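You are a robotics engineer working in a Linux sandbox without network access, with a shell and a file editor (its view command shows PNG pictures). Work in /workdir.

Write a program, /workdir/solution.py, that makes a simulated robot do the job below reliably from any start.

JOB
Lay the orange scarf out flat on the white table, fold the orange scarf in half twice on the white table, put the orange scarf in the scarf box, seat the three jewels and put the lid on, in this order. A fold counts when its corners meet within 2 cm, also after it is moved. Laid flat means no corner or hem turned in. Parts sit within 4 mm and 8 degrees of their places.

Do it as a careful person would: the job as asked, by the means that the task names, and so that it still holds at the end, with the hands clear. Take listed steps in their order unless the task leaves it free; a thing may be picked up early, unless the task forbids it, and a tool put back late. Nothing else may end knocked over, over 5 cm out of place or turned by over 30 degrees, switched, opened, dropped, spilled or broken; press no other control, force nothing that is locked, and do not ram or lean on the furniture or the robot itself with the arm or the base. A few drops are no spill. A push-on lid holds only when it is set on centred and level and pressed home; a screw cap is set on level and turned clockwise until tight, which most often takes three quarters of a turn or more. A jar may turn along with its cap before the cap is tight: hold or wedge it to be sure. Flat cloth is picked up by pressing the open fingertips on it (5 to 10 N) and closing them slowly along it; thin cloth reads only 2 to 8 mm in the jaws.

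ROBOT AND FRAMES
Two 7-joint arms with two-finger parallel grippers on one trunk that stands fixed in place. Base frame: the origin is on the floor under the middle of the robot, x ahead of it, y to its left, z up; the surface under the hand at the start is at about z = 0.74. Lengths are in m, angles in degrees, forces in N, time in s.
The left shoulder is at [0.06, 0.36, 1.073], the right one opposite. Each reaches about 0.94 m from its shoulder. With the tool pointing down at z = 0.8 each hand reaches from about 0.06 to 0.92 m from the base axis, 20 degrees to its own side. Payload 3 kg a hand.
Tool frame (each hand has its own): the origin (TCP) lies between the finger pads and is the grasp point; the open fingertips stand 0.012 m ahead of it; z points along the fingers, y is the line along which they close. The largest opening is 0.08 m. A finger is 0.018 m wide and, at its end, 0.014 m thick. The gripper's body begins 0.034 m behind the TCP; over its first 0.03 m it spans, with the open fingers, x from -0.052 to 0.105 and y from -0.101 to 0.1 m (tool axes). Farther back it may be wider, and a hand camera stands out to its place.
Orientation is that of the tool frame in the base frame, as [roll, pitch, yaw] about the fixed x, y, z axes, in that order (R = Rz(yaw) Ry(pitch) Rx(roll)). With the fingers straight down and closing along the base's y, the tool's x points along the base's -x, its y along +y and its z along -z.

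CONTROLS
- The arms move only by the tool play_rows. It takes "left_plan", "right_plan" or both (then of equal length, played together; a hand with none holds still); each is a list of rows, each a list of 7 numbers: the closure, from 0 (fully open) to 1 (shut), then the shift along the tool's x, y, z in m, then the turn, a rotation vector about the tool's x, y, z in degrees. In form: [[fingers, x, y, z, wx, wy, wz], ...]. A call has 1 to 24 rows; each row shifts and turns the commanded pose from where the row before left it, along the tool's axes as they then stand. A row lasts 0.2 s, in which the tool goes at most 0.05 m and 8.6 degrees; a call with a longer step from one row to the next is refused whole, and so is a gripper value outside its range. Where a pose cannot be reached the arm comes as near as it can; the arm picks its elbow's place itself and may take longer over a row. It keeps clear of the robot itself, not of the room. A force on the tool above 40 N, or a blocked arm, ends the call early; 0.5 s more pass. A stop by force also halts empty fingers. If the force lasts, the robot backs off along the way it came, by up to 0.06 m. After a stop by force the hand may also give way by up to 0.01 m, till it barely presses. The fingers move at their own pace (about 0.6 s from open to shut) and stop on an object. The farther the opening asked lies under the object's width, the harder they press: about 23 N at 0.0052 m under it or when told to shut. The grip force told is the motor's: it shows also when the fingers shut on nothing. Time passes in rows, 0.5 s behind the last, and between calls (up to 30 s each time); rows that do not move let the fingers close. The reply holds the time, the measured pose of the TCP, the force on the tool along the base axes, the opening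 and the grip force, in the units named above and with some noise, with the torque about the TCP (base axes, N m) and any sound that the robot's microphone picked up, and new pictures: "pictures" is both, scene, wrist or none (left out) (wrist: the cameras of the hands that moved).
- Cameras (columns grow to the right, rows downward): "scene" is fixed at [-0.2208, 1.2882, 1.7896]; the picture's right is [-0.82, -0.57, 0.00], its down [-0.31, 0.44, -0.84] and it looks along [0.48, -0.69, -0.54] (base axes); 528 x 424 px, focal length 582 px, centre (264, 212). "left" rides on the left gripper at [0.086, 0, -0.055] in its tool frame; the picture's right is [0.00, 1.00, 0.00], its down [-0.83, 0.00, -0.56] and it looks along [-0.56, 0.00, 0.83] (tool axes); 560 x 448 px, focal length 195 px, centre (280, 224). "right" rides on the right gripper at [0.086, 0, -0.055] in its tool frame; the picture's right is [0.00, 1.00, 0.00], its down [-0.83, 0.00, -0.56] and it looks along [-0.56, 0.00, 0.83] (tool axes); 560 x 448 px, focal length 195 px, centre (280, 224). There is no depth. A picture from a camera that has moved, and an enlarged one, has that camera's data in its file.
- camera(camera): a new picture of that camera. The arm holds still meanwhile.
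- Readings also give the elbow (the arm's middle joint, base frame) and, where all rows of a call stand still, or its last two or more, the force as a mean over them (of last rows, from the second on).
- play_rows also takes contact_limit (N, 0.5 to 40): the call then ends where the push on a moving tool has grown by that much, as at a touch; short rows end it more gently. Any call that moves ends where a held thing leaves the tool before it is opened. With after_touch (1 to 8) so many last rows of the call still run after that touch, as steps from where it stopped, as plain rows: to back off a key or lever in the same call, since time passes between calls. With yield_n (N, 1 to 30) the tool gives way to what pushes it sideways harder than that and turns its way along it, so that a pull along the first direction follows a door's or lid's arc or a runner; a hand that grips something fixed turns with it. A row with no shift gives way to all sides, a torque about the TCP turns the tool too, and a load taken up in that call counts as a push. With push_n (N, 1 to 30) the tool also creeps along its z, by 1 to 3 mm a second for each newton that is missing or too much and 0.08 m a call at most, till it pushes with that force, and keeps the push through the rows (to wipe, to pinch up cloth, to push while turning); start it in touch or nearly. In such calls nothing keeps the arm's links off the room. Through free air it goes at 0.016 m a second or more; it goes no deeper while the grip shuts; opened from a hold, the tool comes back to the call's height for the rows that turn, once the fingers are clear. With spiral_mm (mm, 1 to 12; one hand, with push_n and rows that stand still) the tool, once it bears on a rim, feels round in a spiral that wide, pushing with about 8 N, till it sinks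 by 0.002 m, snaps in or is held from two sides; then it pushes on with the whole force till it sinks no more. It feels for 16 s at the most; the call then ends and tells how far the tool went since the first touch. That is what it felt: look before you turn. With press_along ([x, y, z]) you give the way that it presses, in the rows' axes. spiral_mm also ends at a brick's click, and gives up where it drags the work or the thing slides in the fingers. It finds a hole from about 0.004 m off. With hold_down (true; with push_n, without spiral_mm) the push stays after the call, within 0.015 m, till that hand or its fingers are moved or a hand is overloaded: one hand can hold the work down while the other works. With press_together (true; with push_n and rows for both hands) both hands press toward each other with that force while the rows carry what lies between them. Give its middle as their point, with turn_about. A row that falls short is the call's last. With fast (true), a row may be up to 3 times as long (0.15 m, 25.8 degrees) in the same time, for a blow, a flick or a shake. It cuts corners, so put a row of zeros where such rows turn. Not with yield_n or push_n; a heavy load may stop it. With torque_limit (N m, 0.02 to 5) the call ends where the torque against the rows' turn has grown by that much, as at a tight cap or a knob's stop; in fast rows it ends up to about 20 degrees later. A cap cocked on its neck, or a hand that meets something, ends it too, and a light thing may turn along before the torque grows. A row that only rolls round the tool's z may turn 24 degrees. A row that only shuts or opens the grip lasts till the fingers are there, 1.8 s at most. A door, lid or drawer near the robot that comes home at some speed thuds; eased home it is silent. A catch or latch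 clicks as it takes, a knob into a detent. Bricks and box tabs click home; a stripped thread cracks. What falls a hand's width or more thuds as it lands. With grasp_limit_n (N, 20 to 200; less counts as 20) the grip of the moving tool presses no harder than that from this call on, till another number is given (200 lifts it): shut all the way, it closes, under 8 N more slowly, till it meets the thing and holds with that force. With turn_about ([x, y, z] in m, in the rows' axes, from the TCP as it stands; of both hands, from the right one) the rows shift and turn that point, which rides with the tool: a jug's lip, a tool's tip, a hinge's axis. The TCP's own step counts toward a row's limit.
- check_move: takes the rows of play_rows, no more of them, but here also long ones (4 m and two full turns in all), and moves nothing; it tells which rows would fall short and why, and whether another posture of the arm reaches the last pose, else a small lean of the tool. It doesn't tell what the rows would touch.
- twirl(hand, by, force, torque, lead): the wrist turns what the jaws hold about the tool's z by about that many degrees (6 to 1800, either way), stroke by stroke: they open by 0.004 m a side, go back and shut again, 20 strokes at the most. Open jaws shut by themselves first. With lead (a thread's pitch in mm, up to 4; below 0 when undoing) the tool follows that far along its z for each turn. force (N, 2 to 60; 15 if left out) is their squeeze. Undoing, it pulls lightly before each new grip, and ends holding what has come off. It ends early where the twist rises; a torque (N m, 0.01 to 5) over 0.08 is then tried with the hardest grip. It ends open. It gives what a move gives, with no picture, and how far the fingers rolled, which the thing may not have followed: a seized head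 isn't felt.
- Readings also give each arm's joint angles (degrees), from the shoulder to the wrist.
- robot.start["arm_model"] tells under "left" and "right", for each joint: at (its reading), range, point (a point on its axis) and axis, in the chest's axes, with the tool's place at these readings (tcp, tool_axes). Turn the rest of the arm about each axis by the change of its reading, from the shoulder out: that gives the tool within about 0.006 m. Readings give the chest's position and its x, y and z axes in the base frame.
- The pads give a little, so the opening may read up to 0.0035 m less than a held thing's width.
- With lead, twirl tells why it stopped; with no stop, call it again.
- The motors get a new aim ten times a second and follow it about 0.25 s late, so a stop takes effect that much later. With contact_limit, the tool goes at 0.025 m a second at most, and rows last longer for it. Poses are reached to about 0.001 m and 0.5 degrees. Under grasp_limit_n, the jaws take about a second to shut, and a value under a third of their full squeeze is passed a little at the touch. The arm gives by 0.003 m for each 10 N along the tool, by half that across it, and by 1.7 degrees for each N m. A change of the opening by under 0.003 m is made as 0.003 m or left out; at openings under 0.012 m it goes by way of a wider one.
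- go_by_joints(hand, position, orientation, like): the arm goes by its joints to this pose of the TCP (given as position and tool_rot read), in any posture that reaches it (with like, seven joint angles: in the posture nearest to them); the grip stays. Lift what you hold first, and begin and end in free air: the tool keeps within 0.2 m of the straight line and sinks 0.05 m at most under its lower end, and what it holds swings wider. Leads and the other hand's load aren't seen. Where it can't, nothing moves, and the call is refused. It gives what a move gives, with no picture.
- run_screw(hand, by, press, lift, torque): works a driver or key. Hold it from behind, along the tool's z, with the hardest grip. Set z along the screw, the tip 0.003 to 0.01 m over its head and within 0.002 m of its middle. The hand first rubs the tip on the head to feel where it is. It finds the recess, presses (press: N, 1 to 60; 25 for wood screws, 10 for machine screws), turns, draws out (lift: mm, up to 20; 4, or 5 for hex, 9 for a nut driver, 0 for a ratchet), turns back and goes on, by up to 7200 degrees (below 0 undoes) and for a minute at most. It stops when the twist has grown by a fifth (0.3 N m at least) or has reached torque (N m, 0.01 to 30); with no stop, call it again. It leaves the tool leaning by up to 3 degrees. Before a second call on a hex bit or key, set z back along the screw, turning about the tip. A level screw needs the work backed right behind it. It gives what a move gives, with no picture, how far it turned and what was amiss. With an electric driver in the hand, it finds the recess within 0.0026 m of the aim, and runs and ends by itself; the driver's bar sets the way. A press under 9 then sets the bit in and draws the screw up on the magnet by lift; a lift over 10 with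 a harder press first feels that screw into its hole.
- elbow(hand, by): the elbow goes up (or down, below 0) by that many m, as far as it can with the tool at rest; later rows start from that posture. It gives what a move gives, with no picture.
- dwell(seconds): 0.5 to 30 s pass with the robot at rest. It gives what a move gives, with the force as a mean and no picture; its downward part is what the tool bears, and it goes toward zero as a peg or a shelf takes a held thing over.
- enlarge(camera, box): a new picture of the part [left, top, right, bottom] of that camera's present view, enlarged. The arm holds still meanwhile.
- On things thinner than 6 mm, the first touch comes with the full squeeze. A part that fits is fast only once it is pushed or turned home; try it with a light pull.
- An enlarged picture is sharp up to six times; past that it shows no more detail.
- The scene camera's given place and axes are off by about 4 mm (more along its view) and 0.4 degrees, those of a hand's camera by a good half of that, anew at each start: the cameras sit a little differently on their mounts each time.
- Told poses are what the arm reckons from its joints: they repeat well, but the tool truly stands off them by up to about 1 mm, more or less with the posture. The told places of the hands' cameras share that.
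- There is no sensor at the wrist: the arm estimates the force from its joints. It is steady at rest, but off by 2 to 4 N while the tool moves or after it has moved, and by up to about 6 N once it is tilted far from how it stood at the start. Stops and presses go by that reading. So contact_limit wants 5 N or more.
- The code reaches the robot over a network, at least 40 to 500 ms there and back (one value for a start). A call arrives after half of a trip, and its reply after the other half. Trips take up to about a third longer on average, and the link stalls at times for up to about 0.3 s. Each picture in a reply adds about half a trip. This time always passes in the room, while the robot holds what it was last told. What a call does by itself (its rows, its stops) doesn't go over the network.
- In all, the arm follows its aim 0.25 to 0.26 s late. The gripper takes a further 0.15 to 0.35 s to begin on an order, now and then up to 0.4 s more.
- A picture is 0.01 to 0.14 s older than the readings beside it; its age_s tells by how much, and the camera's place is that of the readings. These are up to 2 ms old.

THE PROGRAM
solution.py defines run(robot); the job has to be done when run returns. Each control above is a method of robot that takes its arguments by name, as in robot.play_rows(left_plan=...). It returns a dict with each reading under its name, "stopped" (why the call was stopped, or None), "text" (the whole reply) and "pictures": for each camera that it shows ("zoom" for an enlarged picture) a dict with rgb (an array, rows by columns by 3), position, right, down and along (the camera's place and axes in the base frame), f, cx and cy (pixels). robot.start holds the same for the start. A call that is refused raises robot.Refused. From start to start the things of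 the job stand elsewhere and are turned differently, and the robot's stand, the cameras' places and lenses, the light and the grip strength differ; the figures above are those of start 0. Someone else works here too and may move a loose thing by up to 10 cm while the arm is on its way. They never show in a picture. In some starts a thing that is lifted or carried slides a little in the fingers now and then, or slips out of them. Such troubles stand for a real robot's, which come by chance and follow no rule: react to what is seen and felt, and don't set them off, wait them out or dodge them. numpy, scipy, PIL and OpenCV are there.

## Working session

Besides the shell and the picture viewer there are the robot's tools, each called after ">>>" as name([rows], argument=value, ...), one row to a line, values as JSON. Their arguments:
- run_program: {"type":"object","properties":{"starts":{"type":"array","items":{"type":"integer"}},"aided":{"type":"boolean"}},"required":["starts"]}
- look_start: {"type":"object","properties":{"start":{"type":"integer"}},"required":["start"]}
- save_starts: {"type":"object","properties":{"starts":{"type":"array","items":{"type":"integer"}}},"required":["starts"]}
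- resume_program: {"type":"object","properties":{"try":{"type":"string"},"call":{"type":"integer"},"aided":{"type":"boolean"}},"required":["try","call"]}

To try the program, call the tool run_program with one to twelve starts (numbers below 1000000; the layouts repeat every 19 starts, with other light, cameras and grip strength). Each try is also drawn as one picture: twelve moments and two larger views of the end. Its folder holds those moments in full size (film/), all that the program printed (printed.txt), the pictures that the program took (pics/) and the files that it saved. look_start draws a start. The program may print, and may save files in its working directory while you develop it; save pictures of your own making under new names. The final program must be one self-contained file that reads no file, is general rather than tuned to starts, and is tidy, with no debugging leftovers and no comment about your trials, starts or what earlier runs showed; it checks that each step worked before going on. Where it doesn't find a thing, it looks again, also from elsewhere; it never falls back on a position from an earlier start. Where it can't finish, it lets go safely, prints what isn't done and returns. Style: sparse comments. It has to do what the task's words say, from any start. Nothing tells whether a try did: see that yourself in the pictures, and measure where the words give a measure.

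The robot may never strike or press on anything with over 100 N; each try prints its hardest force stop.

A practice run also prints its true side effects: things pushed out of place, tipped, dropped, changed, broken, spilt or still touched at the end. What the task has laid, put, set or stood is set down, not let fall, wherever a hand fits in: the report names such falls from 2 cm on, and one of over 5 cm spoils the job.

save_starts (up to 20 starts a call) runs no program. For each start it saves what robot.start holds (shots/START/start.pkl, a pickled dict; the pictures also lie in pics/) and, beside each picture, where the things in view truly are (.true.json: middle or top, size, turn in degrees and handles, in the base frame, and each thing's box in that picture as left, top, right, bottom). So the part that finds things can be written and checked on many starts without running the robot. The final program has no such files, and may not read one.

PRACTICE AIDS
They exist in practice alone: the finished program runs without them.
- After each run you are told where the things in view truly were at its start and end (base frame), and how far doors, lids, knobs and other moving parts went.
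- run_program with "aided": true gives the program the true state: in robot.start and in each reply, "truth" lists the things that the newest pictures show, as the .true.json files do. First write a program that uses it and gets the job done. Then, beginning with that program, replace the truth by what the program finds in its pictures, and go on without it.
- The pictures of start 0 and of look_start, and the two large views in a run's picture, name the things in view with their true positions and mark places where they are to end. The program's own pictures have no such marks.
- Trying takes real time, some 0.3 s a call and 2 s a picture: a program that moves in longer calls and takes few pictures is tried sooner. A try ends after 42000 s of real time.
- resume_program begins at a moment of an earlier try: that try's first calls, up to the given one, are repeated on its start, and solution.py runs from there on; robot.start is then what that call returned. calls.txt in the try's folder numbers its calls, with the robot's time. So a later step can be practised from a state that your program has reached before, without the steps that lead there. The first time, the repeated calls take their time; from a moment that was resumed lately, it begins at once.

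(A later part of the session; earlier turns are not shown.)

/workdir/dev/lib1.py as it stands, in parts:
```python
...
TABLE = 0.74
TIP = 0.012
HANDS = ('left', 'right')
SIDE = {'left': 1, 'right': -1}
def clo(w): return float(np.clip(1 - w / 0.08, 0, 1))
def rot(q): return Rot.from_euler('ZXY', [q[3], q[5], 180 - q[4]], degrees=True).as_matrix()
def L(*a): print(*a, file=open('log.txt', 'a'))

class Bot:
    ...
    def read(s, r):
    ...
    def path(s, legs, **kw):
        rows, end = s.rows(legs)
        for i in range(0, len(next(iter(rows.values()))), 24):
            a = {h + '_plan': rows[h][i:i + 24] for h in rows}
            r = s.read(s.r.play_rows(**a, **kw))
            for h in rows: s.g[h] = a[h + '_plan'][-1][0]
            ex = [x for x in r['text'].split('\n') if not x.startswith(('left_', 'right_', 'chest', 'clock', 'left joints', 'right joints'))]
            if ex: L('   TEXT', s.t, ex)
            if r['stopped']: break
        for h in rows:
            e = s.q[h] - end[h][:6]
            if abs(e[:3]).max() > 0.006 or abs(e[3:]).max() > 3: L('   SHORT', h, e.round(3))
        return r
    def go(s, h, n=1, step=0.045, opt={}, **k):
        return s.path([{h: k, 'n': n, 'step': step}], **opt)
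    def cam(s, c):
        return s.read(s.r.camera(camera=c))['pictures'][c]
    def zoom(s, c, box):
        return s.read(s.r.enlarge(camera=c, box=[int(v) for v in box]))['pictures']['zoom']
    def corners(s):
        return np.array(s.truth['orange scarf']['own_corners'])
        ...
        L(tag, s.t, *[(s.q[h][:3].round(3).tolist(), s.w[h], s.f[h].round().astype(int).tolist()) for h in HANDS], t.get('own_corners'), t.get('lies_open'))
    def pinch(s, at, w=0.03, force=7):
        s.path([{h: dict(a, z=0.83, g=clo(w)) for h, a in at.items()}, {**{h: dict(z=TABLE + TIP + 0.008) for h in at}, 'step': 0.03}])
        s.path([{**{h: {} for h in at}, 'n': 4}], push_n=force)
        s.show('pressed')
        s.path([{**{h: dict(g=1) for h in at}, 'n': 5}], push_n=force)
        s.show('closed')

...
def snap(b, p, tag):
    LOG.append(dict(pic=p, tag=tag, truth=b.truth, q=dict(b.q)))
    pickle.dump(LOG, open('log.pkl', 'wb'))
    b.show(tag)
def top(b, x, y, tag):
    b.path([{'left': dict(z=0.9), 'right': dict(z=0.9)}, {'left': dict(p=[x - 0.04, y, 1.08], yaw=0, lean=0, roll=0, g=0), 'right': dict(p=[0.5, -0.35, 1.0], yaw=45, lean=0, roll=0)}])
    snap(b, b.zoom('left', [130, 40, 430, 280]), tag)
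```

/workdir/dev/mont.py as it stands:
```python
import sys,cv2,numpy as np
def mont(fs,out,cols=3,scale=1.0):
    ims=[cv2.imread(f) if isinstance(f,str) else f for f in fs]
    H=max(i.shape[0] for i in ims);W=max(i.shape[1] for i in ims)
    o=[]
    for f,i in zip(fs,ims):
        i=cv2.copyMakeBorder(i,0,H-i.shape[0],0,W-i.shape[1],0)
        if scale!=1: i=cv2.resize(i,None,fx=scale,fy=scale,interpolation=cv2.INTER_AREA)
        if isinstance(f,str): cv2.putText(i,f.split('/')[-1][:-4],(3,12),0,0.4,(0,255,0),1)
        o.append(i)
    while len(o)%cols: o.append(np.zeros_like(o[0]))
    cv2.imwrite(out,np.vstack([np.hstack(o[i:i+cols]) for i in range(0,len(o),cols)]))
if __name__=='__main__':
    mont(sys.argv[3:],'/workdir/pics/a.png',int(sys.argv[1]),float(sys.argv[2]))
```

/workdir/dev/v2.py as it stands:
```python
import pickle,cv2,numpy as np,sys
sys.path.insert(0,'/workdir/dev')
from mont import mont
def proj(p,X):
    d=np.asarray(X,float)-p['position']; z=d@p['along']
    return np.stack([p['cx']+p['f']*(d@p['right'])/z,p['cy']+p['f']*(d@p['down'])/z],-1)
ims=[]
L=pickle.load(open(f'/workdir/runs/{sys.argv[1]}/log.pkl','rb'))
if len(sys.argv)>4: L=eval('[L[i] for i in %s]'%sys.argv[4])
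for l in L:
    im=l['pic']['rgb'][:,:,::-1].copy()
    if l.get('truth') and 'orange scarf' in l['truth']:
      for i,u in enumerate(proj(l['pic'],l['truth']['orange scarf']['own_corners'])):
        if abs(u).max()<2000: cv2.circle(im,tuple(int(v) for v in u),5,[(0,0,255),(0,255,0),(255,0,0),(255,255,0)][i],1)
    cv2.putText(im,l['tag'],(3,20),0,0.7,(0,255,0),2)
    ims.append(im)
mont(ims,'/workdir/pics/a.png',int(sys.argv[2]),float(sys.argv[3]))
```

View /workdir/pics/a.png

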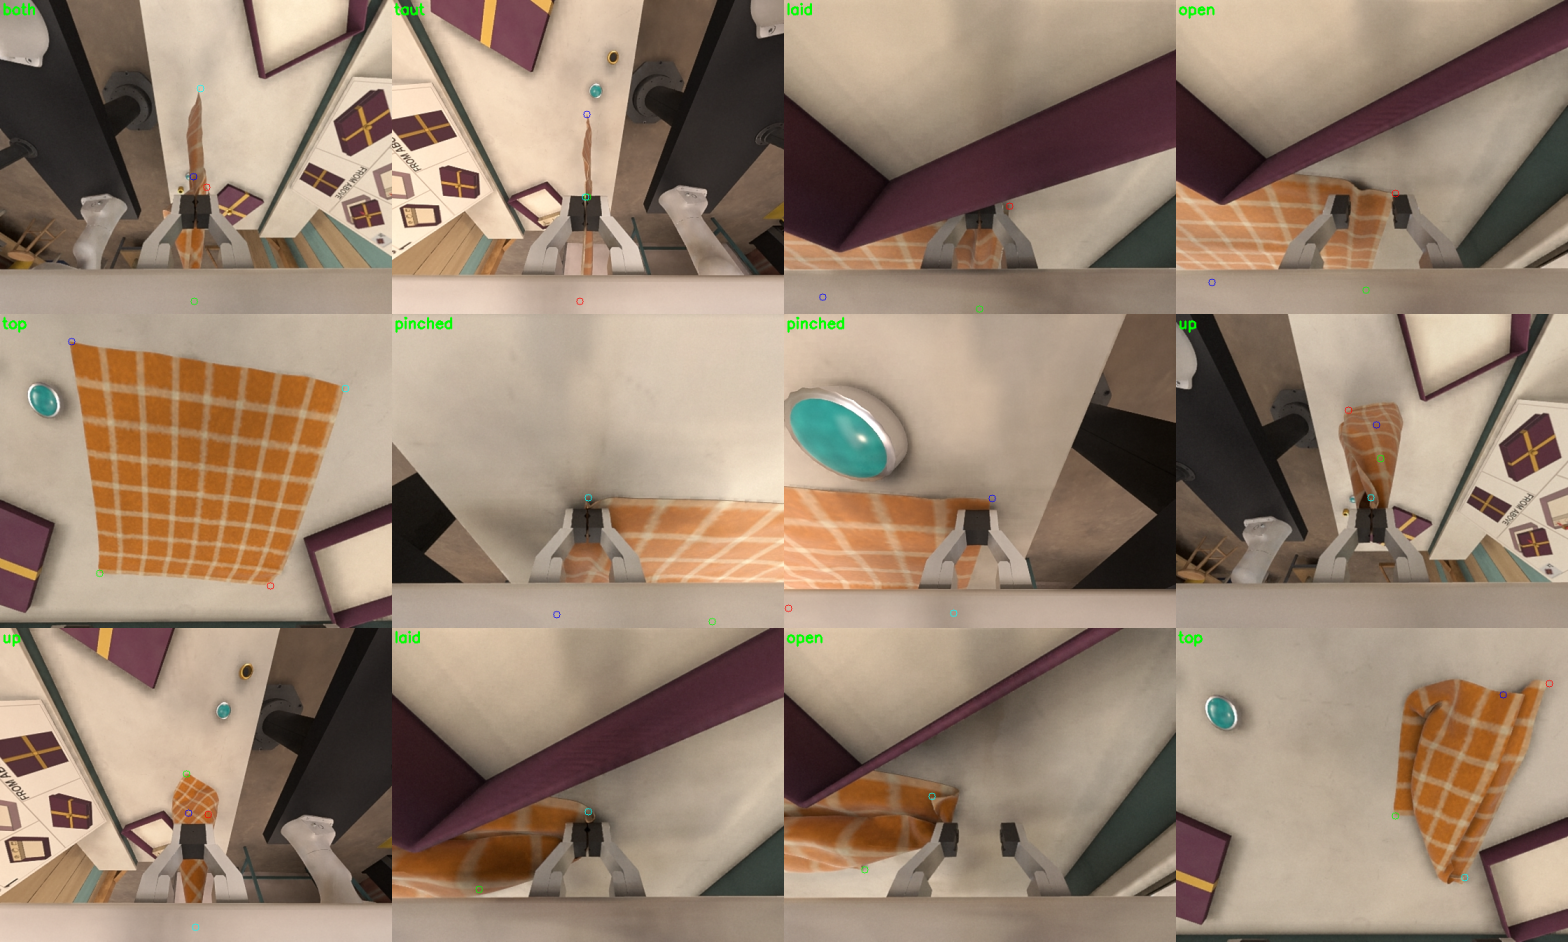

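```bash
cd /workdir/dev; cat ../runs/006_start10/calls.txt | tr '\n' ';'; cat > e5.py <<'EOF'

def unit(v): return np.asarray(v, float) / np.linalg.norm(v)
def head(v): return np.degrees(np.arctan2(v[1], v[0]))
def run(robot):
    b = Bot(robot)
    b.cam('left')
    c = b.corners()[:, :2]
    FL, FR, NR, NL = c
    u = unit(FL + FR - NL - NR); v = np.array([-u[1], u[0]])
    a = head(u)
    ins, side = 0.014, 0.016
    S = {'left': FL - u * ins - v * side, 'right': FR - u * ins + v * side}
    E = {'left': NL + u * 0.02 - v * side, 'right': NR + u * 0.02 + v * side}
    b.pinch({h: dict(p=S[h], yaw=a - 90 * SIDE[h]) for h in HANDS})
    snap(b, b.cam('left'), 'pinched'); snap(b, b.cam('right'), 'pinched')
    def arc(S, E, ts, H, z1):
        return [{**{h: dict(p=[*(S[h] + (E[h] - S[h]) * (1 - np.cos(np.pi * t)) / 2), 0.754 + (z1 - 0.754) * t + H * np.sin(np.pi * t)]) for h in S}} for t in ts]
    b.path(arc(S, E, np.linspace(0, 1, 21)[1:], 0.11, 0.76))
    snap(b, b.cam('left'), 'end'); snap(b, b.cam('right'), 'end')
    b.path([{**{h: dict(g=0.5) for h in HANDS}, 'n': 3}, {**{h: dict(p=[*(E[h] - u * 0.02), 0.78]) for h in HANDS}, 'step': 0.015}])
    snap(b, b.cam('left'), 'open'); snap(b, b.cam('right'), 'open')
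    top(b, 0.55, 0.07, 'fold1')
    c = b.corners()[:, :2]
    Lm, Rm = (c[0] + c[3]) / 2 + u * 0.085, (c[1] + c[2]) / 2 + u * 0.085
    for lean in (0, 10, 20):
      for hn, hf in (('left', 'right'), ('right', 'left')):
        for M in (Lm, Rm):
            yw = {hn: 0, hf: -180 * SIDE[hf]}
            at = {hn: M - u * 0.07, hf: M + u * 0.07}
            rows, _ = b.rows([{h: dict(p=[*b.q[h][:2], 0.9], yaw=yw[h], lean=lean) for h in HANDS}, {h: dict(p=[*at[h], 0.76]) for h in HANDS}])
            big = {}
            for h in HANDS:
                R0 = b.R[h]; q1 = np.array([*b.q[h][:2], 0.9, yw[h] / 2, lean, 0]); q2 = np.array([*b.q[h][:2], 0.9, yw[h], lean, 0]); q3 = np.array([*at[h], 0.76, yw[h], lean, 0])
                p = b.q[h][:3]; big[h + '_plan'] = []
                for q in (q1, q2, q3):
                    big[h + '_plan'].append([0.0, *map(float, R0.T @ (q[:3] - p)), *map(float, Rot.from_matrix(R0.T @ rot(q)).as_rotvec(degrees=True))]); R0 = rot(q); p = q[:3]
            L(lean, hn, M.round(2), robot.check_move(**big)['text'])
    S = {'left': Lm - v * ins}; E = {'left': Rm + v * 0.02}
    b.pinch({'left': dict(p=S['left'], yaw=a)})
    snap(b, b.cam('left'), 'pinched')
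    b.path(arc(S, E, np.linspace(0, 1, 21)[1:11], 0.11, 0.764))
    snap(b, b.cam('left'), 'mid')
    b.path(arc(S, E, np.linspace(0, 1, 21)[11:], 0.11, 0.764))
    snap(b, b.cam('left'), 'end')
    b.path([{'left': dict(g=0.5), 'n': 3}, {'left': dict(p=[*(E['left'] - v * 0.02), 0.785]), 'step': 0.015}])
    top(b, 0.52, 0.0, 'fold2')
EOF
cat lib1.py e5.py > ../solution.py
```

```text
1 3.6 s play_rows;2 3.8 s enlarge;3 6.3 s play_rows;4 7.9 s play_rows;5 12.2 s play_rows;6 16.4 s play_rows;7 16.6 s enlarge;8 17.6 s play_rows;9 17.7 s enlarge;10 21.1 s play_rows;11 21.2 s enlarge;12 24.6 s play_rows;13 24.8 s enlarge;14 26.5 s dwell;15 26.7 s enlarge;16 29.0 s play_rows;17 29.2 s camera;18 31.6 s play_rows;19 36.7 s play_rows;20 36.9 s camera;21 39.7 s play_rows;22 39.9 s camera;23 45.4 s play_rows;24 46.7 s play_rows;25 46.9 s camera;26 48.6 s play_rows;27 48.8 s camera;28 53.1 s play_rows;29 53.2 s enlarge;30 57.5 s play_rows;31 58.9 s play_rows;32 61.6 s play_rows;33 61.8 s camera;34 62.0 s camera;35 65.5 s play_rows;36 65.7 s camera;37 65.9 s camera;38 71.5 s play_rows;39 73.0 s play_rows;40 73.1 s camera;41 75.0 s play_rows;42 75.2 s camera;43 79.1 s play_rows;44 79.2 s enlarge;
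```

>>> resume_program(try="006_start10", call=28, aided=true)

```text
start 10: the program ran to its end; ended at 101 s after 37 calls; force stops 0; side effects: none; picture: runs/007_start10/film.png
truly, at the start (base frame, m): orange scarf middle [0.601, -0.034, 0.759], its own corners [[0.602, 0.106, 0.741], [0.679, 0.024, 0.741], [0.535, -0.069, 0.743], [0.608, 0.03, 0.794]], 21% lying open; white table top [0.635, 0.04, 0.74], turned 0.0 degrees; scarf box inside top [0.737, 0.391, 0.744], turned 117.0 degrees; scarf box middle [0.725, 0.416, 0.763], turned 27.0 degrees; scarf box lid middle [0.684, -0.374, 0.761], turned -30.0 degrees; scarf ring middle [0.432, -0.225, 0.752], turned 99.0 degrees; round brooch middle [0.475, -0.143, 0.749], turned 83.0 degrees; square brooch middle [0.445, -0.373, 0.749], turned -102.0 degrees
truly, at the end (base frame, m): orange scarf middle [0.531, 0.069, 0.742], its own corners [[0.497, 0.239, 0.747], [0.446, -0.099, 0.756], [0.436, -0.093, 0.741], [0.502, 0.248, 0.741]], 46% lying open; white table top [0.635, 0.04, 0.74], turned 0.0 degrees; scarf box inside top [0.737, 0.391, 0.744], turned 117.0 degrees; scarf box middle [0.725, 0.416, 0.763], turned 27.0 degrees; scarf box lid middle [0.684, -0.374, 0.761], turned -30.0 degrees; scarf ring middle [0.432, -0.225, 0.752], turned 99.0 degrees; round brooch middle [0.475, -0.143, 0.749], turned 83.0 degrees; square brooch middle [0.445, -0.373, 0.749], turned -102.0 degrees
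```

```bash
cd /workdir; cut -c1-300 runs/007_start10/log.txt;  python3 dev/v2.py 007_start10 4 0.7
```

```text
   SHORT left [ 0.001 -0.    -0.009  0.099 -0.1   -0.   ]
   SHORT right [ 0.    -0.    -0.009  0.     0.     0.   ]
pressed 60.0 ([0.784, 0.186, 0.753], 0.0241, [0, -1, 7]) ([0.75, -0.119, 0.753], 0.0286, [0, -1, 5]) [[0.798, 0.2, 0.74], [0.761, -0.137, 0.742], [0.415, -0.098, 0.741], [0.466, 0.245, 0.741]] 0.95
closed 63.0 ([0.784, 0.186, 0.753], 0.0016, [0, -2, 8]) ([0.751, -0.118, 0.753], 0.0019, [1, -1, 5]) [[0.786, 0.201, 0.74], [0.749, -0.134, 0.743], [0.431, -0.095, 0.741], [0.492, 0.248, 0.741]] 0.91
pinched 63.0 ([0.784, 0.186, 0.753], 0.0016, [0, -2, 8]) ([0.751, -0.118, 0.753], 0.0019, [1, -1, 5]) [[0.786, 0.201, 0.74], [0.749, -0.134, 0.743], [0.431, -0.095, 0.741], [0.492, 0.248, 0.741]] 0.91
pinched 63.0 ([0.784, 0.186, 0.753], 0.0016, [0, -2, 8]) ([0.751, -0.118, 0.753], 0.0019, [1, -1, 5]) [[0.786, 0.201, 0.74], [0.749, -0.134, 0.743], [0.431, -0.095, 0.741], [0.492, 0.248, 0.741]] 0.91
end 68.2 ([0.48, 0.225, 0.758], 0.0016, [-1, -1, 1]) ([0.435, -0.085, 0.754], 0.0019, [1, -2, 0]) [[0.482, 0.24, 0.745], [0.433, -0.101, 0.744], [0.432, -0.095, 0.74], [0.495, 0.25, 0.741]] 0.45
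end 68.2 ([0.48, 0.225, 0.758], 0.0016, [-1, -1, 1]) ([0.435, -0.085, 0.754], 0.0019, [1, -2, 0]) [[0.482, 0.24, 0.745], [0.433, -0.101, 0.743], [0.432, -0.095, 0.74], [0.495, 0.25, 0.741]] 0.45
open 76.2 ([0.462, 0.227, 0.779], 0.0398, [0, 0, 0]) ([0.416, -0.083, 0.779], 0.0398, [0, -1, 0]) [[0.498, 0.239, 0.746], [0.446, -0.1, 0.756], [0.437, -0.094, 0.741], [0.501, 0.248, 0.741]] 0.45
open 76.2 ([0.462, 0.227, 0.779], 0.0398, [0, 0, 0]) ([0.416, -0.083, 0.779], 0.0398, [0, -1, 0]) [[0.498, 0.239, 0.746], [0.445, -0.1, 0.756], [0.437, -0.094, 0.741], [0.501, 0.248, 0.741]] 0.45
fold1 80.6 ([0.511, 0.07, 1.081], 0.0796, [-1, -1, -1]) ([0.501, -0.349, 1.001], 0.0398, [0, -1, -1]) [[0.498, 0.239, 0.746], [0.446, -0.1, 0.756], [0.437, -0.094, 0.741], [0.501, 0.248, 0.741]] 0.45
0 left [0.58 0.23] right hand would fall short: row 3 (row 3: the arm would meet the other arm; short by 0.076 m and 0.0 degrees; no clear posture reaches the last pose from here)
0 left [ 0.53 -0.11] left hand would fall short: row 3 (row 3: the arm would meet the other arm; short by 0.082 m and 0.0 degrees; another posture of the arm reaches the last pose)
0 right [0.58 0.23] right hand would fall short: row 3 (row 3: the arm would meet the other arm; short by 0.124 m and 0.0 degrees; another posture of the arm reaches the last pose)
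0 right [ 0.53 -0.11] left hand would fall short: row 3 (row 3: joint 1, 2 at its end (1 is at the shoulder); short by 0.06 m and 0.0 degrees; another posture of the arm reaches the last pose)
right hand would fall short: row 3 (row 3: the arm would meet the other arm; short by 0.005 m and 0.0 degrees; another posture of the arm reaches the last pose)
10 left [0.58 0.23] right hand would fall short: row 3 (row 3: the arm is stretched; short by 0.072 m and 0.0 degrees; no clear posture reaches the last pose from here)
10 left [ 0.53 -0.11] left hand would fall short: row 3 (row 3: the arm would meet the other arm; short by 0.058 m and 0.0 degrees; another posture of the arm reaches the last pose)
10 right [0.58 0.23] right hand would fall short: row 3 (row 3: the arm would meet the other arm; short by 0.093 m and 0.0 degrees; another posture of the arm reaches the last pose)
10 right [ 0.53 -0.11] every row is in reach
20 left [0.58 0.23] right hand would fall short: row 3 (row 3: the arm is stretched; short by 0.107 m and 0.0 degrees; no clear posture reaches the last pose from here)
20 left [ 0.53 -0.11] every row is in reach
20 right [0.58 0.23] right hand would fall short: row 3 (row 3: the arm would meet the other arm; short by 0.105 m and 0.0 degrees; another posture of the arm reaches the last pose)
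20 right [ 0.53 -0.11] every row is in reach
pressed 87.1 ([0.582, 0.218, 0.754], 0.0297, [-4, 1, 9]) ([0.501, -0.349, 1.001], 0.0398, [2, 0, 0]) [[0.498, 0.239, 0.747], [0.446, -0.1, 0.756], [0.437, -0.094, 0.741], [0.501, 0.248, 0.741]] 0.45
closed 89.9 ([0.583, 0.219, 0.754], 0.0, [-1, 1, 7]) ([0.501, -0.349, 1.001], 0.0398, [2, 0, 0]) [[0.497, 0.239, 0.746], [0.446, -0.099, 0.756], [0.436, -0.093, 0.741], [0.502, 0.248, 0.741]] 0.45
pinched 89.9 ([0.583, 0.219, 0.754], 0.0, [-1, 1, 7]) ([0.501, -0.349, 1.001], 0.0398, [2, 0, 0]) [[0.497, 0.239, 0.746], [0.446, -0.099, 0.756], [0.436, -0.093, 0.741], [0.502, 0.248, 0.741]] 0.45
mid 92.8 ([0.554, 0.066, 0.866], 0.0, [-2, 2, 1]) ([0.501, -0.349, 1.001], 0.0398, [0, -1, 0]) [[0.497, 0.239, 0.747], [0.446, -0.099, 0.756], [0.436, -0.093, 0.741], [0.502, 0.248, 0.741]] 0.46
end 95.7 ([0.528, -0.087, 0.765], 0.0, [-1, 1, 1]) ([0.501, -0.349, 1.001], 0.0398, [1, -1, 0]) [[0.497, 0.239, 0.747], [0.446, -0.099, 0.756], [0.436, -0.093, 0.741], [0.502, 0.248, 0.741]] 0.46
fold2 100.7 ([0.48, 0.001, 1.08], 0.08, [0, -2, -1]) ([0.5, -0.35, 0.999], 0.0398, [1, -2, 0]) [[0.497, 0.239, 0.747], [0.446, -0.099, 0.756], [0.436, -0.093, 0.741], [0.502, 0.248, 0.741]] 0.46
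```

View /workdir/pics/a.png

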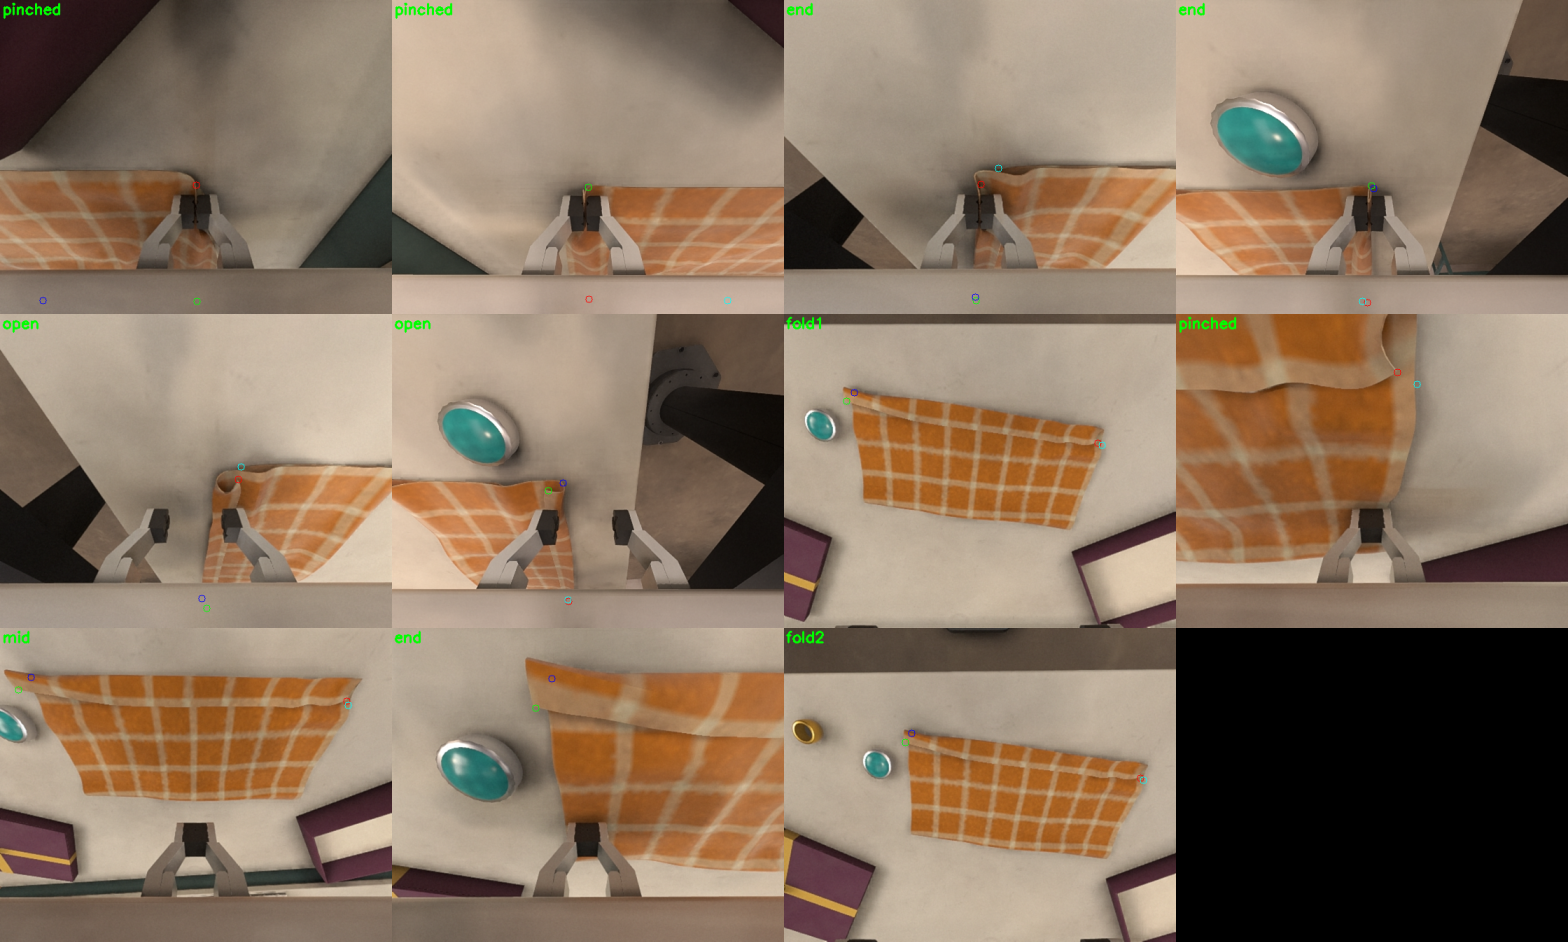

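```bash
cd /workdir/dev; cat ../runs/007_start10/calls.txt | sed -n 28,46p | tr '\n' ';'; python3 - <<'EOF'
s=open('lib1.py').read()
s=s.replace("def pinch(s, at, w=0.03, force=7):","def pinch(s, at, w=0.03, force=7, n=5):")
s=s.replace("dict(g=1) for h in at}, 'n': 5}]","dict(g=1) for h in at}, 'n': n}]")
s=s.replace("s.path([{h: dict(a, z=0.83, g=clo(w)) for h, a in at.items()}, {**{h: dict(z=TABLE + TIP + 0.008) for h in at}, 'step': 0.03}])","s.path([{h: dict(a, z=0.85, g=clo(w)) for h, a in at.items()}, {**{h: dict(z=TABLE + TIP + 0.01) for h in at}, 'step': 0.03}])")
s=s.replace("        for h in rows:\n            e =","        for h in rows if 'push_n' not in kw else []:\n            e =")
s+='''
def unit(v): return np.asarray(v, float) / np.linalg.norm(v)
def head(v): return np.degrees(np.arctan2(v[1], v[0]))
'''
open('lib1.py','w').write(s)
EOF
cat > e6.py <<'EOF'

def run(robot):
    b = Bot(robot)
    b.cam('left')
    c = b.corners()[:, :2]
    v = unit(c[3] - c[2]); u = np.array([v[1], -v[0]]); a = head(u)
    M = (c[2] + c[3]) / 2 + u * 0.065
    side = lambda t: snap(b, b.zoom('right', [105, 20, 455, 300]), t)
    b.go('right', p=[0.55, -0.22, 0.92], yaw=90, lean=50)
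    b.pinch({'left': dict(p=M, yaw=a)}, 0.06, 8, 12)
    snap(b, b.cam('left'), 'pinched'); side('pinched')
    b.go('left', z=0.82, step=0.02); side('up')
    b.go('left', z=0.96, step=0.02); side('up'); snap(b, b.cam('left'), 'up')
    b.path([{'left': dict(p=[*(M - v * 0.08), 0.95])}, {'left': dict(p=[*(M + v * 0.07), 0.80]), 'step': 0.02}, {'left': dict(p=[*(M + v * 0.13), 0.765]), 'step': 0.02}])
    snap(b, b.cam('left'), 'end'); side('end')
    b.path([{'left': dict(g=0.5), 'n': 3}, {'left': dict(p=[*(M + v * 0.15), 0.79]), 'step': 0.015}])
    top(b, 0.55, 0.12, 'fold2')
    c = b.corners()[:, :2]
    M = c.mean(0) + v * 0.11
    b.go('right', p=[0.55, -0.2, 0.92], yaw=90, lean=50)
    b.pinch({'left': dict(p=M + u * 0.06, yaw=a)}, 0.06, 8, 12)
    snap(b, b.cam('left'), 'pinched')
    b.go('left', z=0.96, step=0.02); side('up'); snap(b, b.cam('left'), 'up')
EOF
cat lib1.py e6.py > ../solution.py
```

```text
28 53.1 s play_rows;29 53.2 s camera;30 57.7 s play_rows;31 60.0 s play_rows;32 63.0 s play_rows;33 63.2 s camera;34 63.4 s camera;35 68.2 s play_rows;36 68.3 s camera;37 68.5 s camera;38 76.2 s play_rows;39 76.4 s camera;40 76.7 s camera;41 80.6 s play_rows;42 80.7 s enlarge;43 81.0 s check_move;44 81.1 s check_move;45 81.3 s check_move;46 81.5 s check_move;
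```

>>> resume_program(try="007_start10", call=41, aided=true)

```text
start 10: the program ran to its end; ended at 126 s after 26 calls; force stops 0; side effects: gift scarf is still touched; picture: runs/008_start10/film.png
truly, at the start (base frame, m): orange scarf middle [0.601, -0.034, 0.759], its own corners [[0.602, 0.106, 0.741], [0.679, 0.024, 0.741], [0.535, -0.069, 0.743], [0.608, 0.03, 0.794]], 21% lying open; white table top [0.635, 0.04, 0.74], turned 0.0 degrees; scarf box inside top [0.737, 0.391, 0.744], turned 117.0 degrees; scarf box middle [0.725, 0.416, 0.763], turned 27.0 degrees; scarf box lid middle [0.684, -0.374, 0.761], turned -30.0 degrees; scarf ring middle [0.432, -0.225, 0.752], turned 99.0 degrees; round brooch middle [0.475, -0.143, 0.749], turned 83.0 degrees; square brooch middle [0.445, -0.373, 0.749], turned -102.0 degrees
truly, at the end (base frame, m): orange scarf middle [0.562, 0.13, 0.898], its own corners [[0.523, 0.132, 0.831], [0.489, 0.098, 0.858], [0.566, 0.082, 0.765], [0.652, 0.114, 0.789]], 12% lying open; white table top [0.635, 0.04, 0.74], turned 0.0 degrees; scarf box inside top [0.737, 0.391, 0.744], turned 117.0 degrees; scarf box middle [0.725, 0.416, 0.763], turned 27.0 degrees; scarf box lid middle [0.684, -0.374, 0.761], turned -30.0 degrees; scarf ring middle [0.432, -0.225, 0.752], turned 99.0 degrees; round brooch middle [0.475, -0.143, 0.749], turned 83.0 degrees; square brooch middle [0.445, -0.373, 0.749], turned -102.0 degrees; leaflet middle [1.007, 0.04, 0.923], turned -90.0 degrees
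```

```bash
cd /workdir; cut -c1-300 runs/008_start10/log.txt;  python3 dev/v2.py 008_start10 4 0.7
```

```text
pressed 87.2 ([0.533, 0.064, 0.754], 0.0597, [-4, 1, 8]) ([0.55, -0.22, 0.92], 0.0398, [0, -2, 0]) [[0.498, 0.239, 0.746], [0.446, -0.1, 0.756], [0.437, -0.094, 0.741], [0.501, 0.248, 0.741]] 0.45
closed 91.1 ([0.534, 0.065, 0.754], 0.0089, [-1, 1, 8]) ([0.55, -0.22, 0.92], 0.0398, [0, -2, 0]) [[0.495, 0.222, 0.747], [0.444, -0.075, 0.758], [0.44, -0.076, 0.741], [0.5, 0.229, 0.741]] 0.4
pinched 91.1 ([0.534, 0.065, 0.754], 0.0089, [-1, 1, 8]) ([0.55, -0.22, 0.92], 0.0398, [0, -2, 0]) [[0.495, 0.222, 0.747], [0.444, -0.075, 0.758], [0.44, -0.076, 0.741], [0.5, 0.229, 0.741]] 0.4
pinched 91.1 ([0.534, 0.065, 0.754], 0.0089, [-1, 1, 8]) ([0.55, -0.22, 0.92], 0.0398, [0, -2, 0]) [[0.495, 0.222, 0.747], [0.444, -0.075, 0.758], [0.44, -0.076, 0.741], [0.5, 0.229, 0.741]] 0.4
up 93.0 ([0.533, 0.064, 0.818], 0.0085, [-1, 0, 1]) ([0.55, -0.22, 0.92], 0.0398, [0, -2, 0]) [[0.477, 0.203, 0.75], [0.425, -0.048, 0.754], [0.439, -0.077, 0.741], [0.501, 0.23, 0.741]] 0.38
up 95.6 ([0.534, 0.065, 0.959], 0.0085, [-1, 1, -1]) ([0.55, -0.22, 0.919], 0.0398, [0, -2, 0]) [[0.489, 0.089, 0.783], [0.501, 0.026, 0.789], [0.492, -0.042, 0.741], [0.592, 0.149, 0.741]] 0.13
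up 95.6 ([0.534, 0.065, 0.959], 0.0085, [-1, 1, -1]) ([0.55, -0.22, 0.919], 0.0398, [0, -2, 0]) [[0.49, 0.087, 0.782], [0.502, 0.025, 0.789], [0.492, -0.042, 0.741], [0.592, 0.149, 0.741]] 0.13
end 100.1 ([0.556, 0.191, 0.766], 0.0085, [0, -2, 1]) ([0.55, -0.22, 0.92], 0.0398, [0, -1, -1]) [[0.481, 0.043, 0.745], [0.46, 0.045, 0.747], [0.507, -0.047, 0.741], [0.6, 0.101, 0.741]] 0.22
end 100.1 ([0.556, 0.191, 0.766], 0.0085, [0, -2, 1]) ([0.55, -0.22, 0.92], 0.0398, [0, -1, -1]) [[0.481, 0.043, 0.745], [0.46, 0.045, 0.747], [0.507, -0.047, 0.741], [0.6, 0.101, 0.741]] 0.22
fold2 110.7 ([0.51, 0.119, 1.08], 0.0796, [-1, 0, -1]) ([0.5, -0.35, 1.0], 0.0398, [3, -1, -1]) [[0.48, 0.042, 0.745], [0.459, 0.044, 0.749], [0.507, -0.048, 0.741], [0.6, 0.101, 0.741]] 0.22
pressed 117.5 ([0.59, 0.132, 0.757], 0.0601, [0, 0, 3]) ([0.549, -0.2, 0.92], 0.0398, [1, -1, -2]) [[0.48, 0.042, 0.745], [0.459, 0.044, 0.749], [0.511, -0.047, 0.741], [0.602, 0.101, 0.74]] 0.22
closed 122.4 ([0.59, 0.132, 0.755], 0.0032, [-2, 0, 8]) ([0.549, -0.2, 0.92], 0.0398, [1, -1, -2]) [[0.494, 0.046, 0.746], [0.471, 0.049, 0.749], [0.555, -0.038, 0.741], [0.606, 0.119, 0.74]] 0.19
pinched 122.4 ([0.59, 0.132, 0.755], 0.0032, [-2, 0, 8]) ([0.549, -0.2, 0.92], 0.0398, [1, -1, -2]) [[0.494, 0.046, 0.746], [0.471, 0.049, 0.749], [0.555, -0.038, 0.741], [0.606, 0.119, 0.74]] 0.19
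up 125.5 ([0.59, 0.13, 0.958], 0.003, [-1, 0, 0]) ([0.549, -0.2, 0.92], 0.0398, [2, -2, -2]) [[0.523, 0.133, 0.831], [0.489, 0.099, 0.858], [0.565, 0.085, 0.765], [0.652, 0.101, 0.791]] 0.13
up 125.5 ([0.59, 0.13, 0.958], 0.003, [-1, 0, 0]) ([0.549, -0.2, 0.92], 0.0398, [2, -2, -2]) [[0.523, 0.133, 0.831], [0.489, 0.099, 0.858], [0.564, 0.084, 0.765], [0.649, 0.116, 0.788]] 0.12
```

View /workdir/pics/a.png

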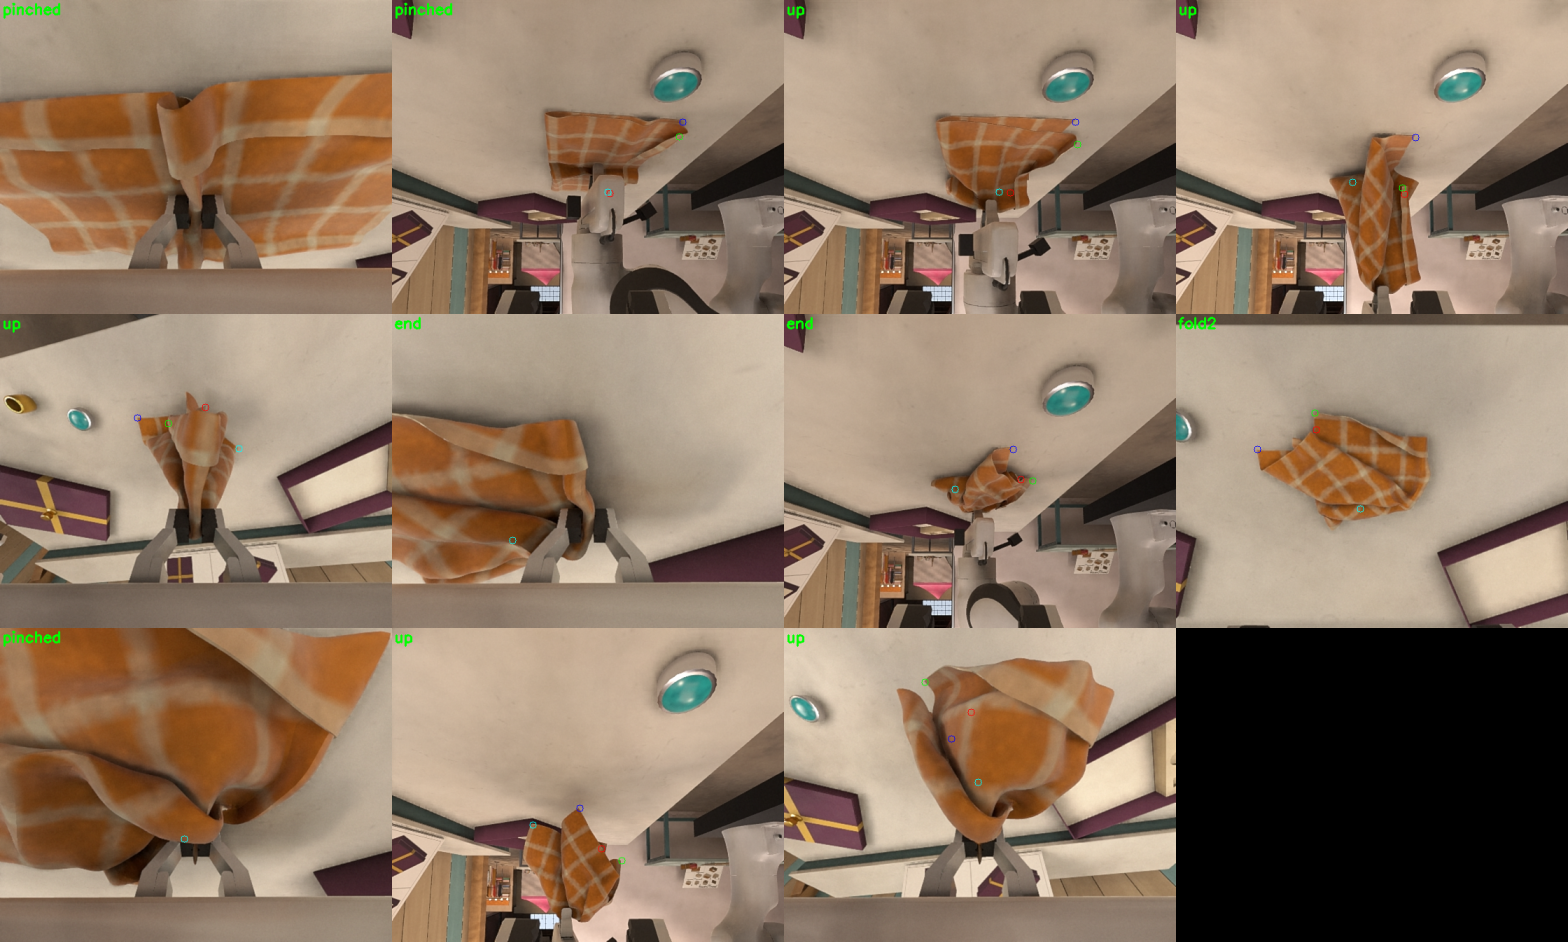

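```bash
cd /workdir/dev; cat > e7.py <<'EOF'

XE = 0.38
def zfold(b, y, tag, lean=0):
    W = np.linalg.norm(b.q['left'][:2] - b.q['right'][:2]) / 2
    def both(x, z, **k):
        e = {a: k.pop(a) for a in ('step', 'n') if a in k}
        return {'left': dict(p=[x, y + W, z], yaw=-90, lean=lean, **k), 'right': dict(p=[x, y - W, z], yaw=90, lean=lean, **k), **e}
    b.path([both(XE - 0.03, 1.1)])
    snap(b, b.cam('left'), 'hang')
    xb = XE + 0.05
    b.path([both(XE - 0.03, 1.0), both(XE + 0.15, 0.85, step=0.03), both(xb + 0.29, 0.80, step=0.03), both(xb + 0.25, 0.845, step=0.025), both(xb + 0.17, 0.865, step=0.025)])
    snap(b, b.cam('left'), 'mid'); snap(b, b.cam('right'), 'mid')
    c = b.corners()
    low = c[c[:, 2] < 0.76]
    xb = low[:, 0].mean()
    b.path([both(xb + 0.11, 0.84, step=0.025), both(xb + 0.06, 0.80, step=0.02), both(xb + 0.035, 0.766, step=0.015)])
    snap(b, b.cam('left'), 'end')
    b.path([both(xb + 0.035, 0.766, g=0.3, n=2), both(xb + 0.035, 0.766, n=2)])
    snap(b, b.cam('left'), 'open'); snap(b, b.cam('right'), 'open')
    b.path([both(xb + 0.035, 0.85)])
    top(b, 0.55, y, tag)

def run(robot):
    b = Bot(robot)
    b.cam('left')
    FL, FR, NR, NL = b.corners()[:, :2]
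    u = unit(FL + FR - NL - NR); v = np.array([-u[1], u[0]]); a = head(u)
    S = {'left': NL + u * 0.016 - v * 0.016, 'right': NR + u * 0.016 + v * 0.016}
    b.pinch({h: dict(p=S[h], yaw=a - 90 * SIDE[h]) for h in HANDS}, 0.044, 7, 8)
    snap(b, b.cam('left'), 'pinched')
    b.path([{h: dict(z=0.95) for h in HANDS}])
    zfold(b, 0.07, 'fold1')
    c = b.corners()[:, :2]
    D = (c[1] + c[2]) / 2
    b.path([{'left': dict(p=[0.42, 0.05, 0.9], lean=20), 'right': dict(p=[0.62, -0.15, 0.9], yaw=180, lean=20)}])
    b.pinch({'left': dict(p=D + [0.018, 0.016], yaw=0, lean=20), 'right': dict(p=D + [0.145, 0.016], yaw=180, lean=20)}, 0.046, 7, 8)
    snap(b, b.cam('left'), 'pinched'); snap(b, b.cam('right'), 'pinched')
    W = np.linalg.norm(b.q['left'][:2] - b.q['right'][:2]) / 2
    m = (b.q['left'][:2] + b.q['right'][:2]) / 2
    legs = [{h: dict(p=[b.q[h][0], -0.02, 1.1]) for h in HANDS}]
    for t in np.linspace(0, 90, 7)[1:]:
        d = np.array([-np.cos(np.radians(t)), np.sin(np.radians(t))]) * W
        legs.append({'left': dict(p=np.array([m[0], -0.02]) + d, yaw=-t), 'right': dict(p=np.array([m[0], -0.02]) - d, yaw=180 - t)})
    b.path(legs)
    snap(b, b.cam('left'), 'turned')
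    zfold(b, 0.03, 'fold2', 15)
EOF
cat lib1.py e7.py > ../solution.py
```

```text
(no output)
```

>>> resume_program(try="006_start10", call=28, aided=true)

```text
start 10: the program ran to its end; ended at 125 s after 42 calls; force stops 0; side effects: none; picture: runs/009_start10/film.png
truly, at the start (base frame, m): orange scarf middle [0.601, -0.034, 0.759], its own corners [[0.602, 0.106, 0.741], [0.679, 0.024, 0.741], [0.535, -0.069, 0.743], [0.608, 0.03, 0.794]], 21% lying open; white table top [0.635, 0.04, 0.74], turned 0.0 degrees; scarf box inside top [0.737, 0.391, 0.744], turned 117.0 degrees; scarf box middle [0.725, 0.416, 0.763], turned 27.0 degrees; scarf box lid middle [0.684, -0.374, 0.761], turned -30.0 degrees; scarf ring middle [0.432, -0.225, 0.752], turned 99.0 degrees; round brooch middle [0.475, -0.143, 0.749], turned 83.0 degrees; square brooch middle [0.445, -0.373, 0.749], turned -102.0 degrees
truly, at the end (base frame, m): orange scarf middle [0.533, -0.011, 0.747], its own corners [[0.389, -0.007, 0.741], [0.605, -0.05, 0.745], [0.489, 0.11, 0.741], [0.411, 0.052, 0.748]], 32% lying open; white table top [0.635, 0.04, 0.74], turned 0.0 degrees; scarf box inside top [0.737, 0.391, 0.744], turned 117.0 degrees; scarf box middle [0.725, 0.416, 0.763], turned 27.0 degrees; scarf box lid middle [0.684, -0.374, 0.761], turned -30.0 degrees; scarf ring middle [0.432, -0.225, 0.752], turned 99.0 degrees; round brooch middle [0.475, -0.143, 0.749], turned 83.0 degrees; square brooch middle [0.445, -0.373, 0.749], turned -102.0 degrees
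```

```bash
cd /workdir; cut -c1-260 runs/009_start10/log.txt | uniq -f1;  python3 dev/v2.py 009_start10 5 0.56
```

```text
pressed 59.2 ([0.476, 0.225, 0.754], 0.0438, [-1, 0, 0]) ([0.434, -0.084, 0.754], 0.0435, [1, -1, 2]) [[0.799, 0.2, 0.741], [0.761, -0.137, 0.746], [0.415, -0.098, 0.741], [0.463, 0.243, 0.741]] 0.95
closed 64.3 ([0.477, 0.225, 0.753], 0.0019, [0, -1, 6]) ([0.434, -0.083, 0.753], 0.0019, [0, -1, 7]) [[0.786, 0.202, 0.741], [0.744, -0.137, 0.746], [0.431, -0.099, 0.741], [0.479, 0.24, 0.741]] 0.93
hang 67.8 ([0.349, 0.226, 1.099], 0.0019, [0, 0, 0]) ([0.35, -0.086, 1.1], 0.0019, [0, 0, 0]) [[0.337, 0.239, 0.767], [0.323, -0.099, 0.765], [0.349, -0.102, 1.088], [0.349, 0.242, 1.088]] 0.12
mid 75.3 ([0.6, 0.227, 0.866], 0.0019, [-1, 1, 0]) ([0.6, -0.086, 0.865], 0.0019, [2, -2, -1]) [[0.41, 0.241, 0.742], [0.408, -0.103, 0.741], [0.6, -0.102, 0.853], [0.601, 0.243, 0.854]] 0.62
end 78.6 ([0.444, 0.226, 0.766], 0.0019, [0, 1, 0]) ([0.445, -0.087, 0.766], 0.0019, [1, -2, 0]) [[0.41, 0.241, 0.742], [0.408, -0.103, 0.741], [0.444, -0.103, 0.754], [0.445, 0.241, 0.754]] 0.52
open 80.8 ([0.444, 0.226, 0.766], 0.0563, [0, 1, 0]) ([0.444, -0.086, 0.766], 0.0563, [0, -2, 2]) [[0.41, 0.241, 0.742], [0.408, -0.103, 0.741], [0.428, -0.103, 0.742], [0.428, 0.244, 0.745]] 0.52
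fold1 85.8 ([0.51, 0.07, 1.08], 0.08, [-2, 1, 0]) ([0.501, -0.349, 1.002], 0.0563, [1, -1, 0]) [[0.41, 0.241, 0.742], [0.408, -0.103, 0.741], [0.428, -0.103, 0.742], [0.428, 0.244, 0.745]] 0.52
pressed 94.4 ([0.438, -0.088, 0.756], 0.046, [-3, 1, 7]) ([0.561, -0.086, 0.756], 0.046, [0, -2, 4]) [[0.413, 0.24, 0.742], [0.409, -0.102, 0.741], [0.422, -0.104, 0.742], [0.432, 0.242, 0.745]] 0.5
closed 98.4 ([0.439, -0.088, 0.756], 0.0019, [0, -1, 8]) ([0.561, -0.086, 0.756], 0.0029, [0, -1, 9]) [[0.426, 0.224, 0.742], [0.414, -0.111, 0.741], [0.42, -0.089, 0.741], [0.443, 0.224, 0.744]] 0.47
turned 103.8 ([0.501, 0.043, 1.098], 0.0019, [0, 0, 1]) ([0.501, -0.079, 1.097], 0.0029, [1, 0, 1]) [[0.51, -0.034, 0.741], [0.5, -0.103, 0.983], [0.5, 0.063, 1.083], [0.505, 0.016, 0.76]] 0.08
hang 105.4 ([0.35, 0.09, 1.101], 0.0019, [-1, -1, 1]) ([0.349, -0.03, 1.1], 0.0029, [2, -2, 0]) [[0.295, 0.007, 0.743], [0.322, -0.051, 0.983], [0.349, 0.112, 1.088], [0.325, 0.066, 0.765]] 0.1
mid 114.8 ([0.597, 0.092, 0.864], 0.0019, [-1, 0, -1]) ([0.6, -0.032, 0.865], 0.0029, [1, -2, -1]) [[0.389, -0.008, 0.741], [0.612, -0.051, 0.749], [0.596, 0.114, 0.851], [0.411, 0.052, 0.748]] 0.32
mid 114.8 ([0.597, 0.092, 0.864], 0.0019, [-1, 0, -1]) ([0.6, -0.032, 0.865], 0.0029, [1, -2, -1]) [[0.389, -0.008, 0.741], [0.612, -0.051, 0.748], [0.596, 0.114, 0.851], [0.411, 0.052, 0.748]] 0.32
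end 117.7 ([0.506, 0.09, 0.766], 0.0019, [1, 0, 0]) ([0.506, -0.03, 0.767], 0.0029, [-1, -3, 0]) [[0.389, -0.007, 0.741], [0.599, -0.05, 0.743], [0.506, 0.112, 0.753], [0.411, 0.052, 0.748]] 0.31
open 119.5 ([0.506, 0.09, 0.766], 0.0559, [0, 0, 0]) ([0.506, -0.032, 0.766], 0.0564, [1, -2, 0]) [[0.389, -0.007, 0.741], [0.605, -0.05, 0.745], [0.489, 0.11, 0.741], [0.411, 0.052, 0.748]] 0.32
fold2 124.7 ([0.51, 0.029, 1.081], 0.0778, [-1, -2, -1]) ([0.501, -0.35, 0.999], 0.0564, [1, -1, -2]) [[0.389, -0.007, 0.741], [0.605, -0.05, 0.745], [0.489, 0.11, 0.741], [0.411, 0.052, 0.748]] 0.32
```

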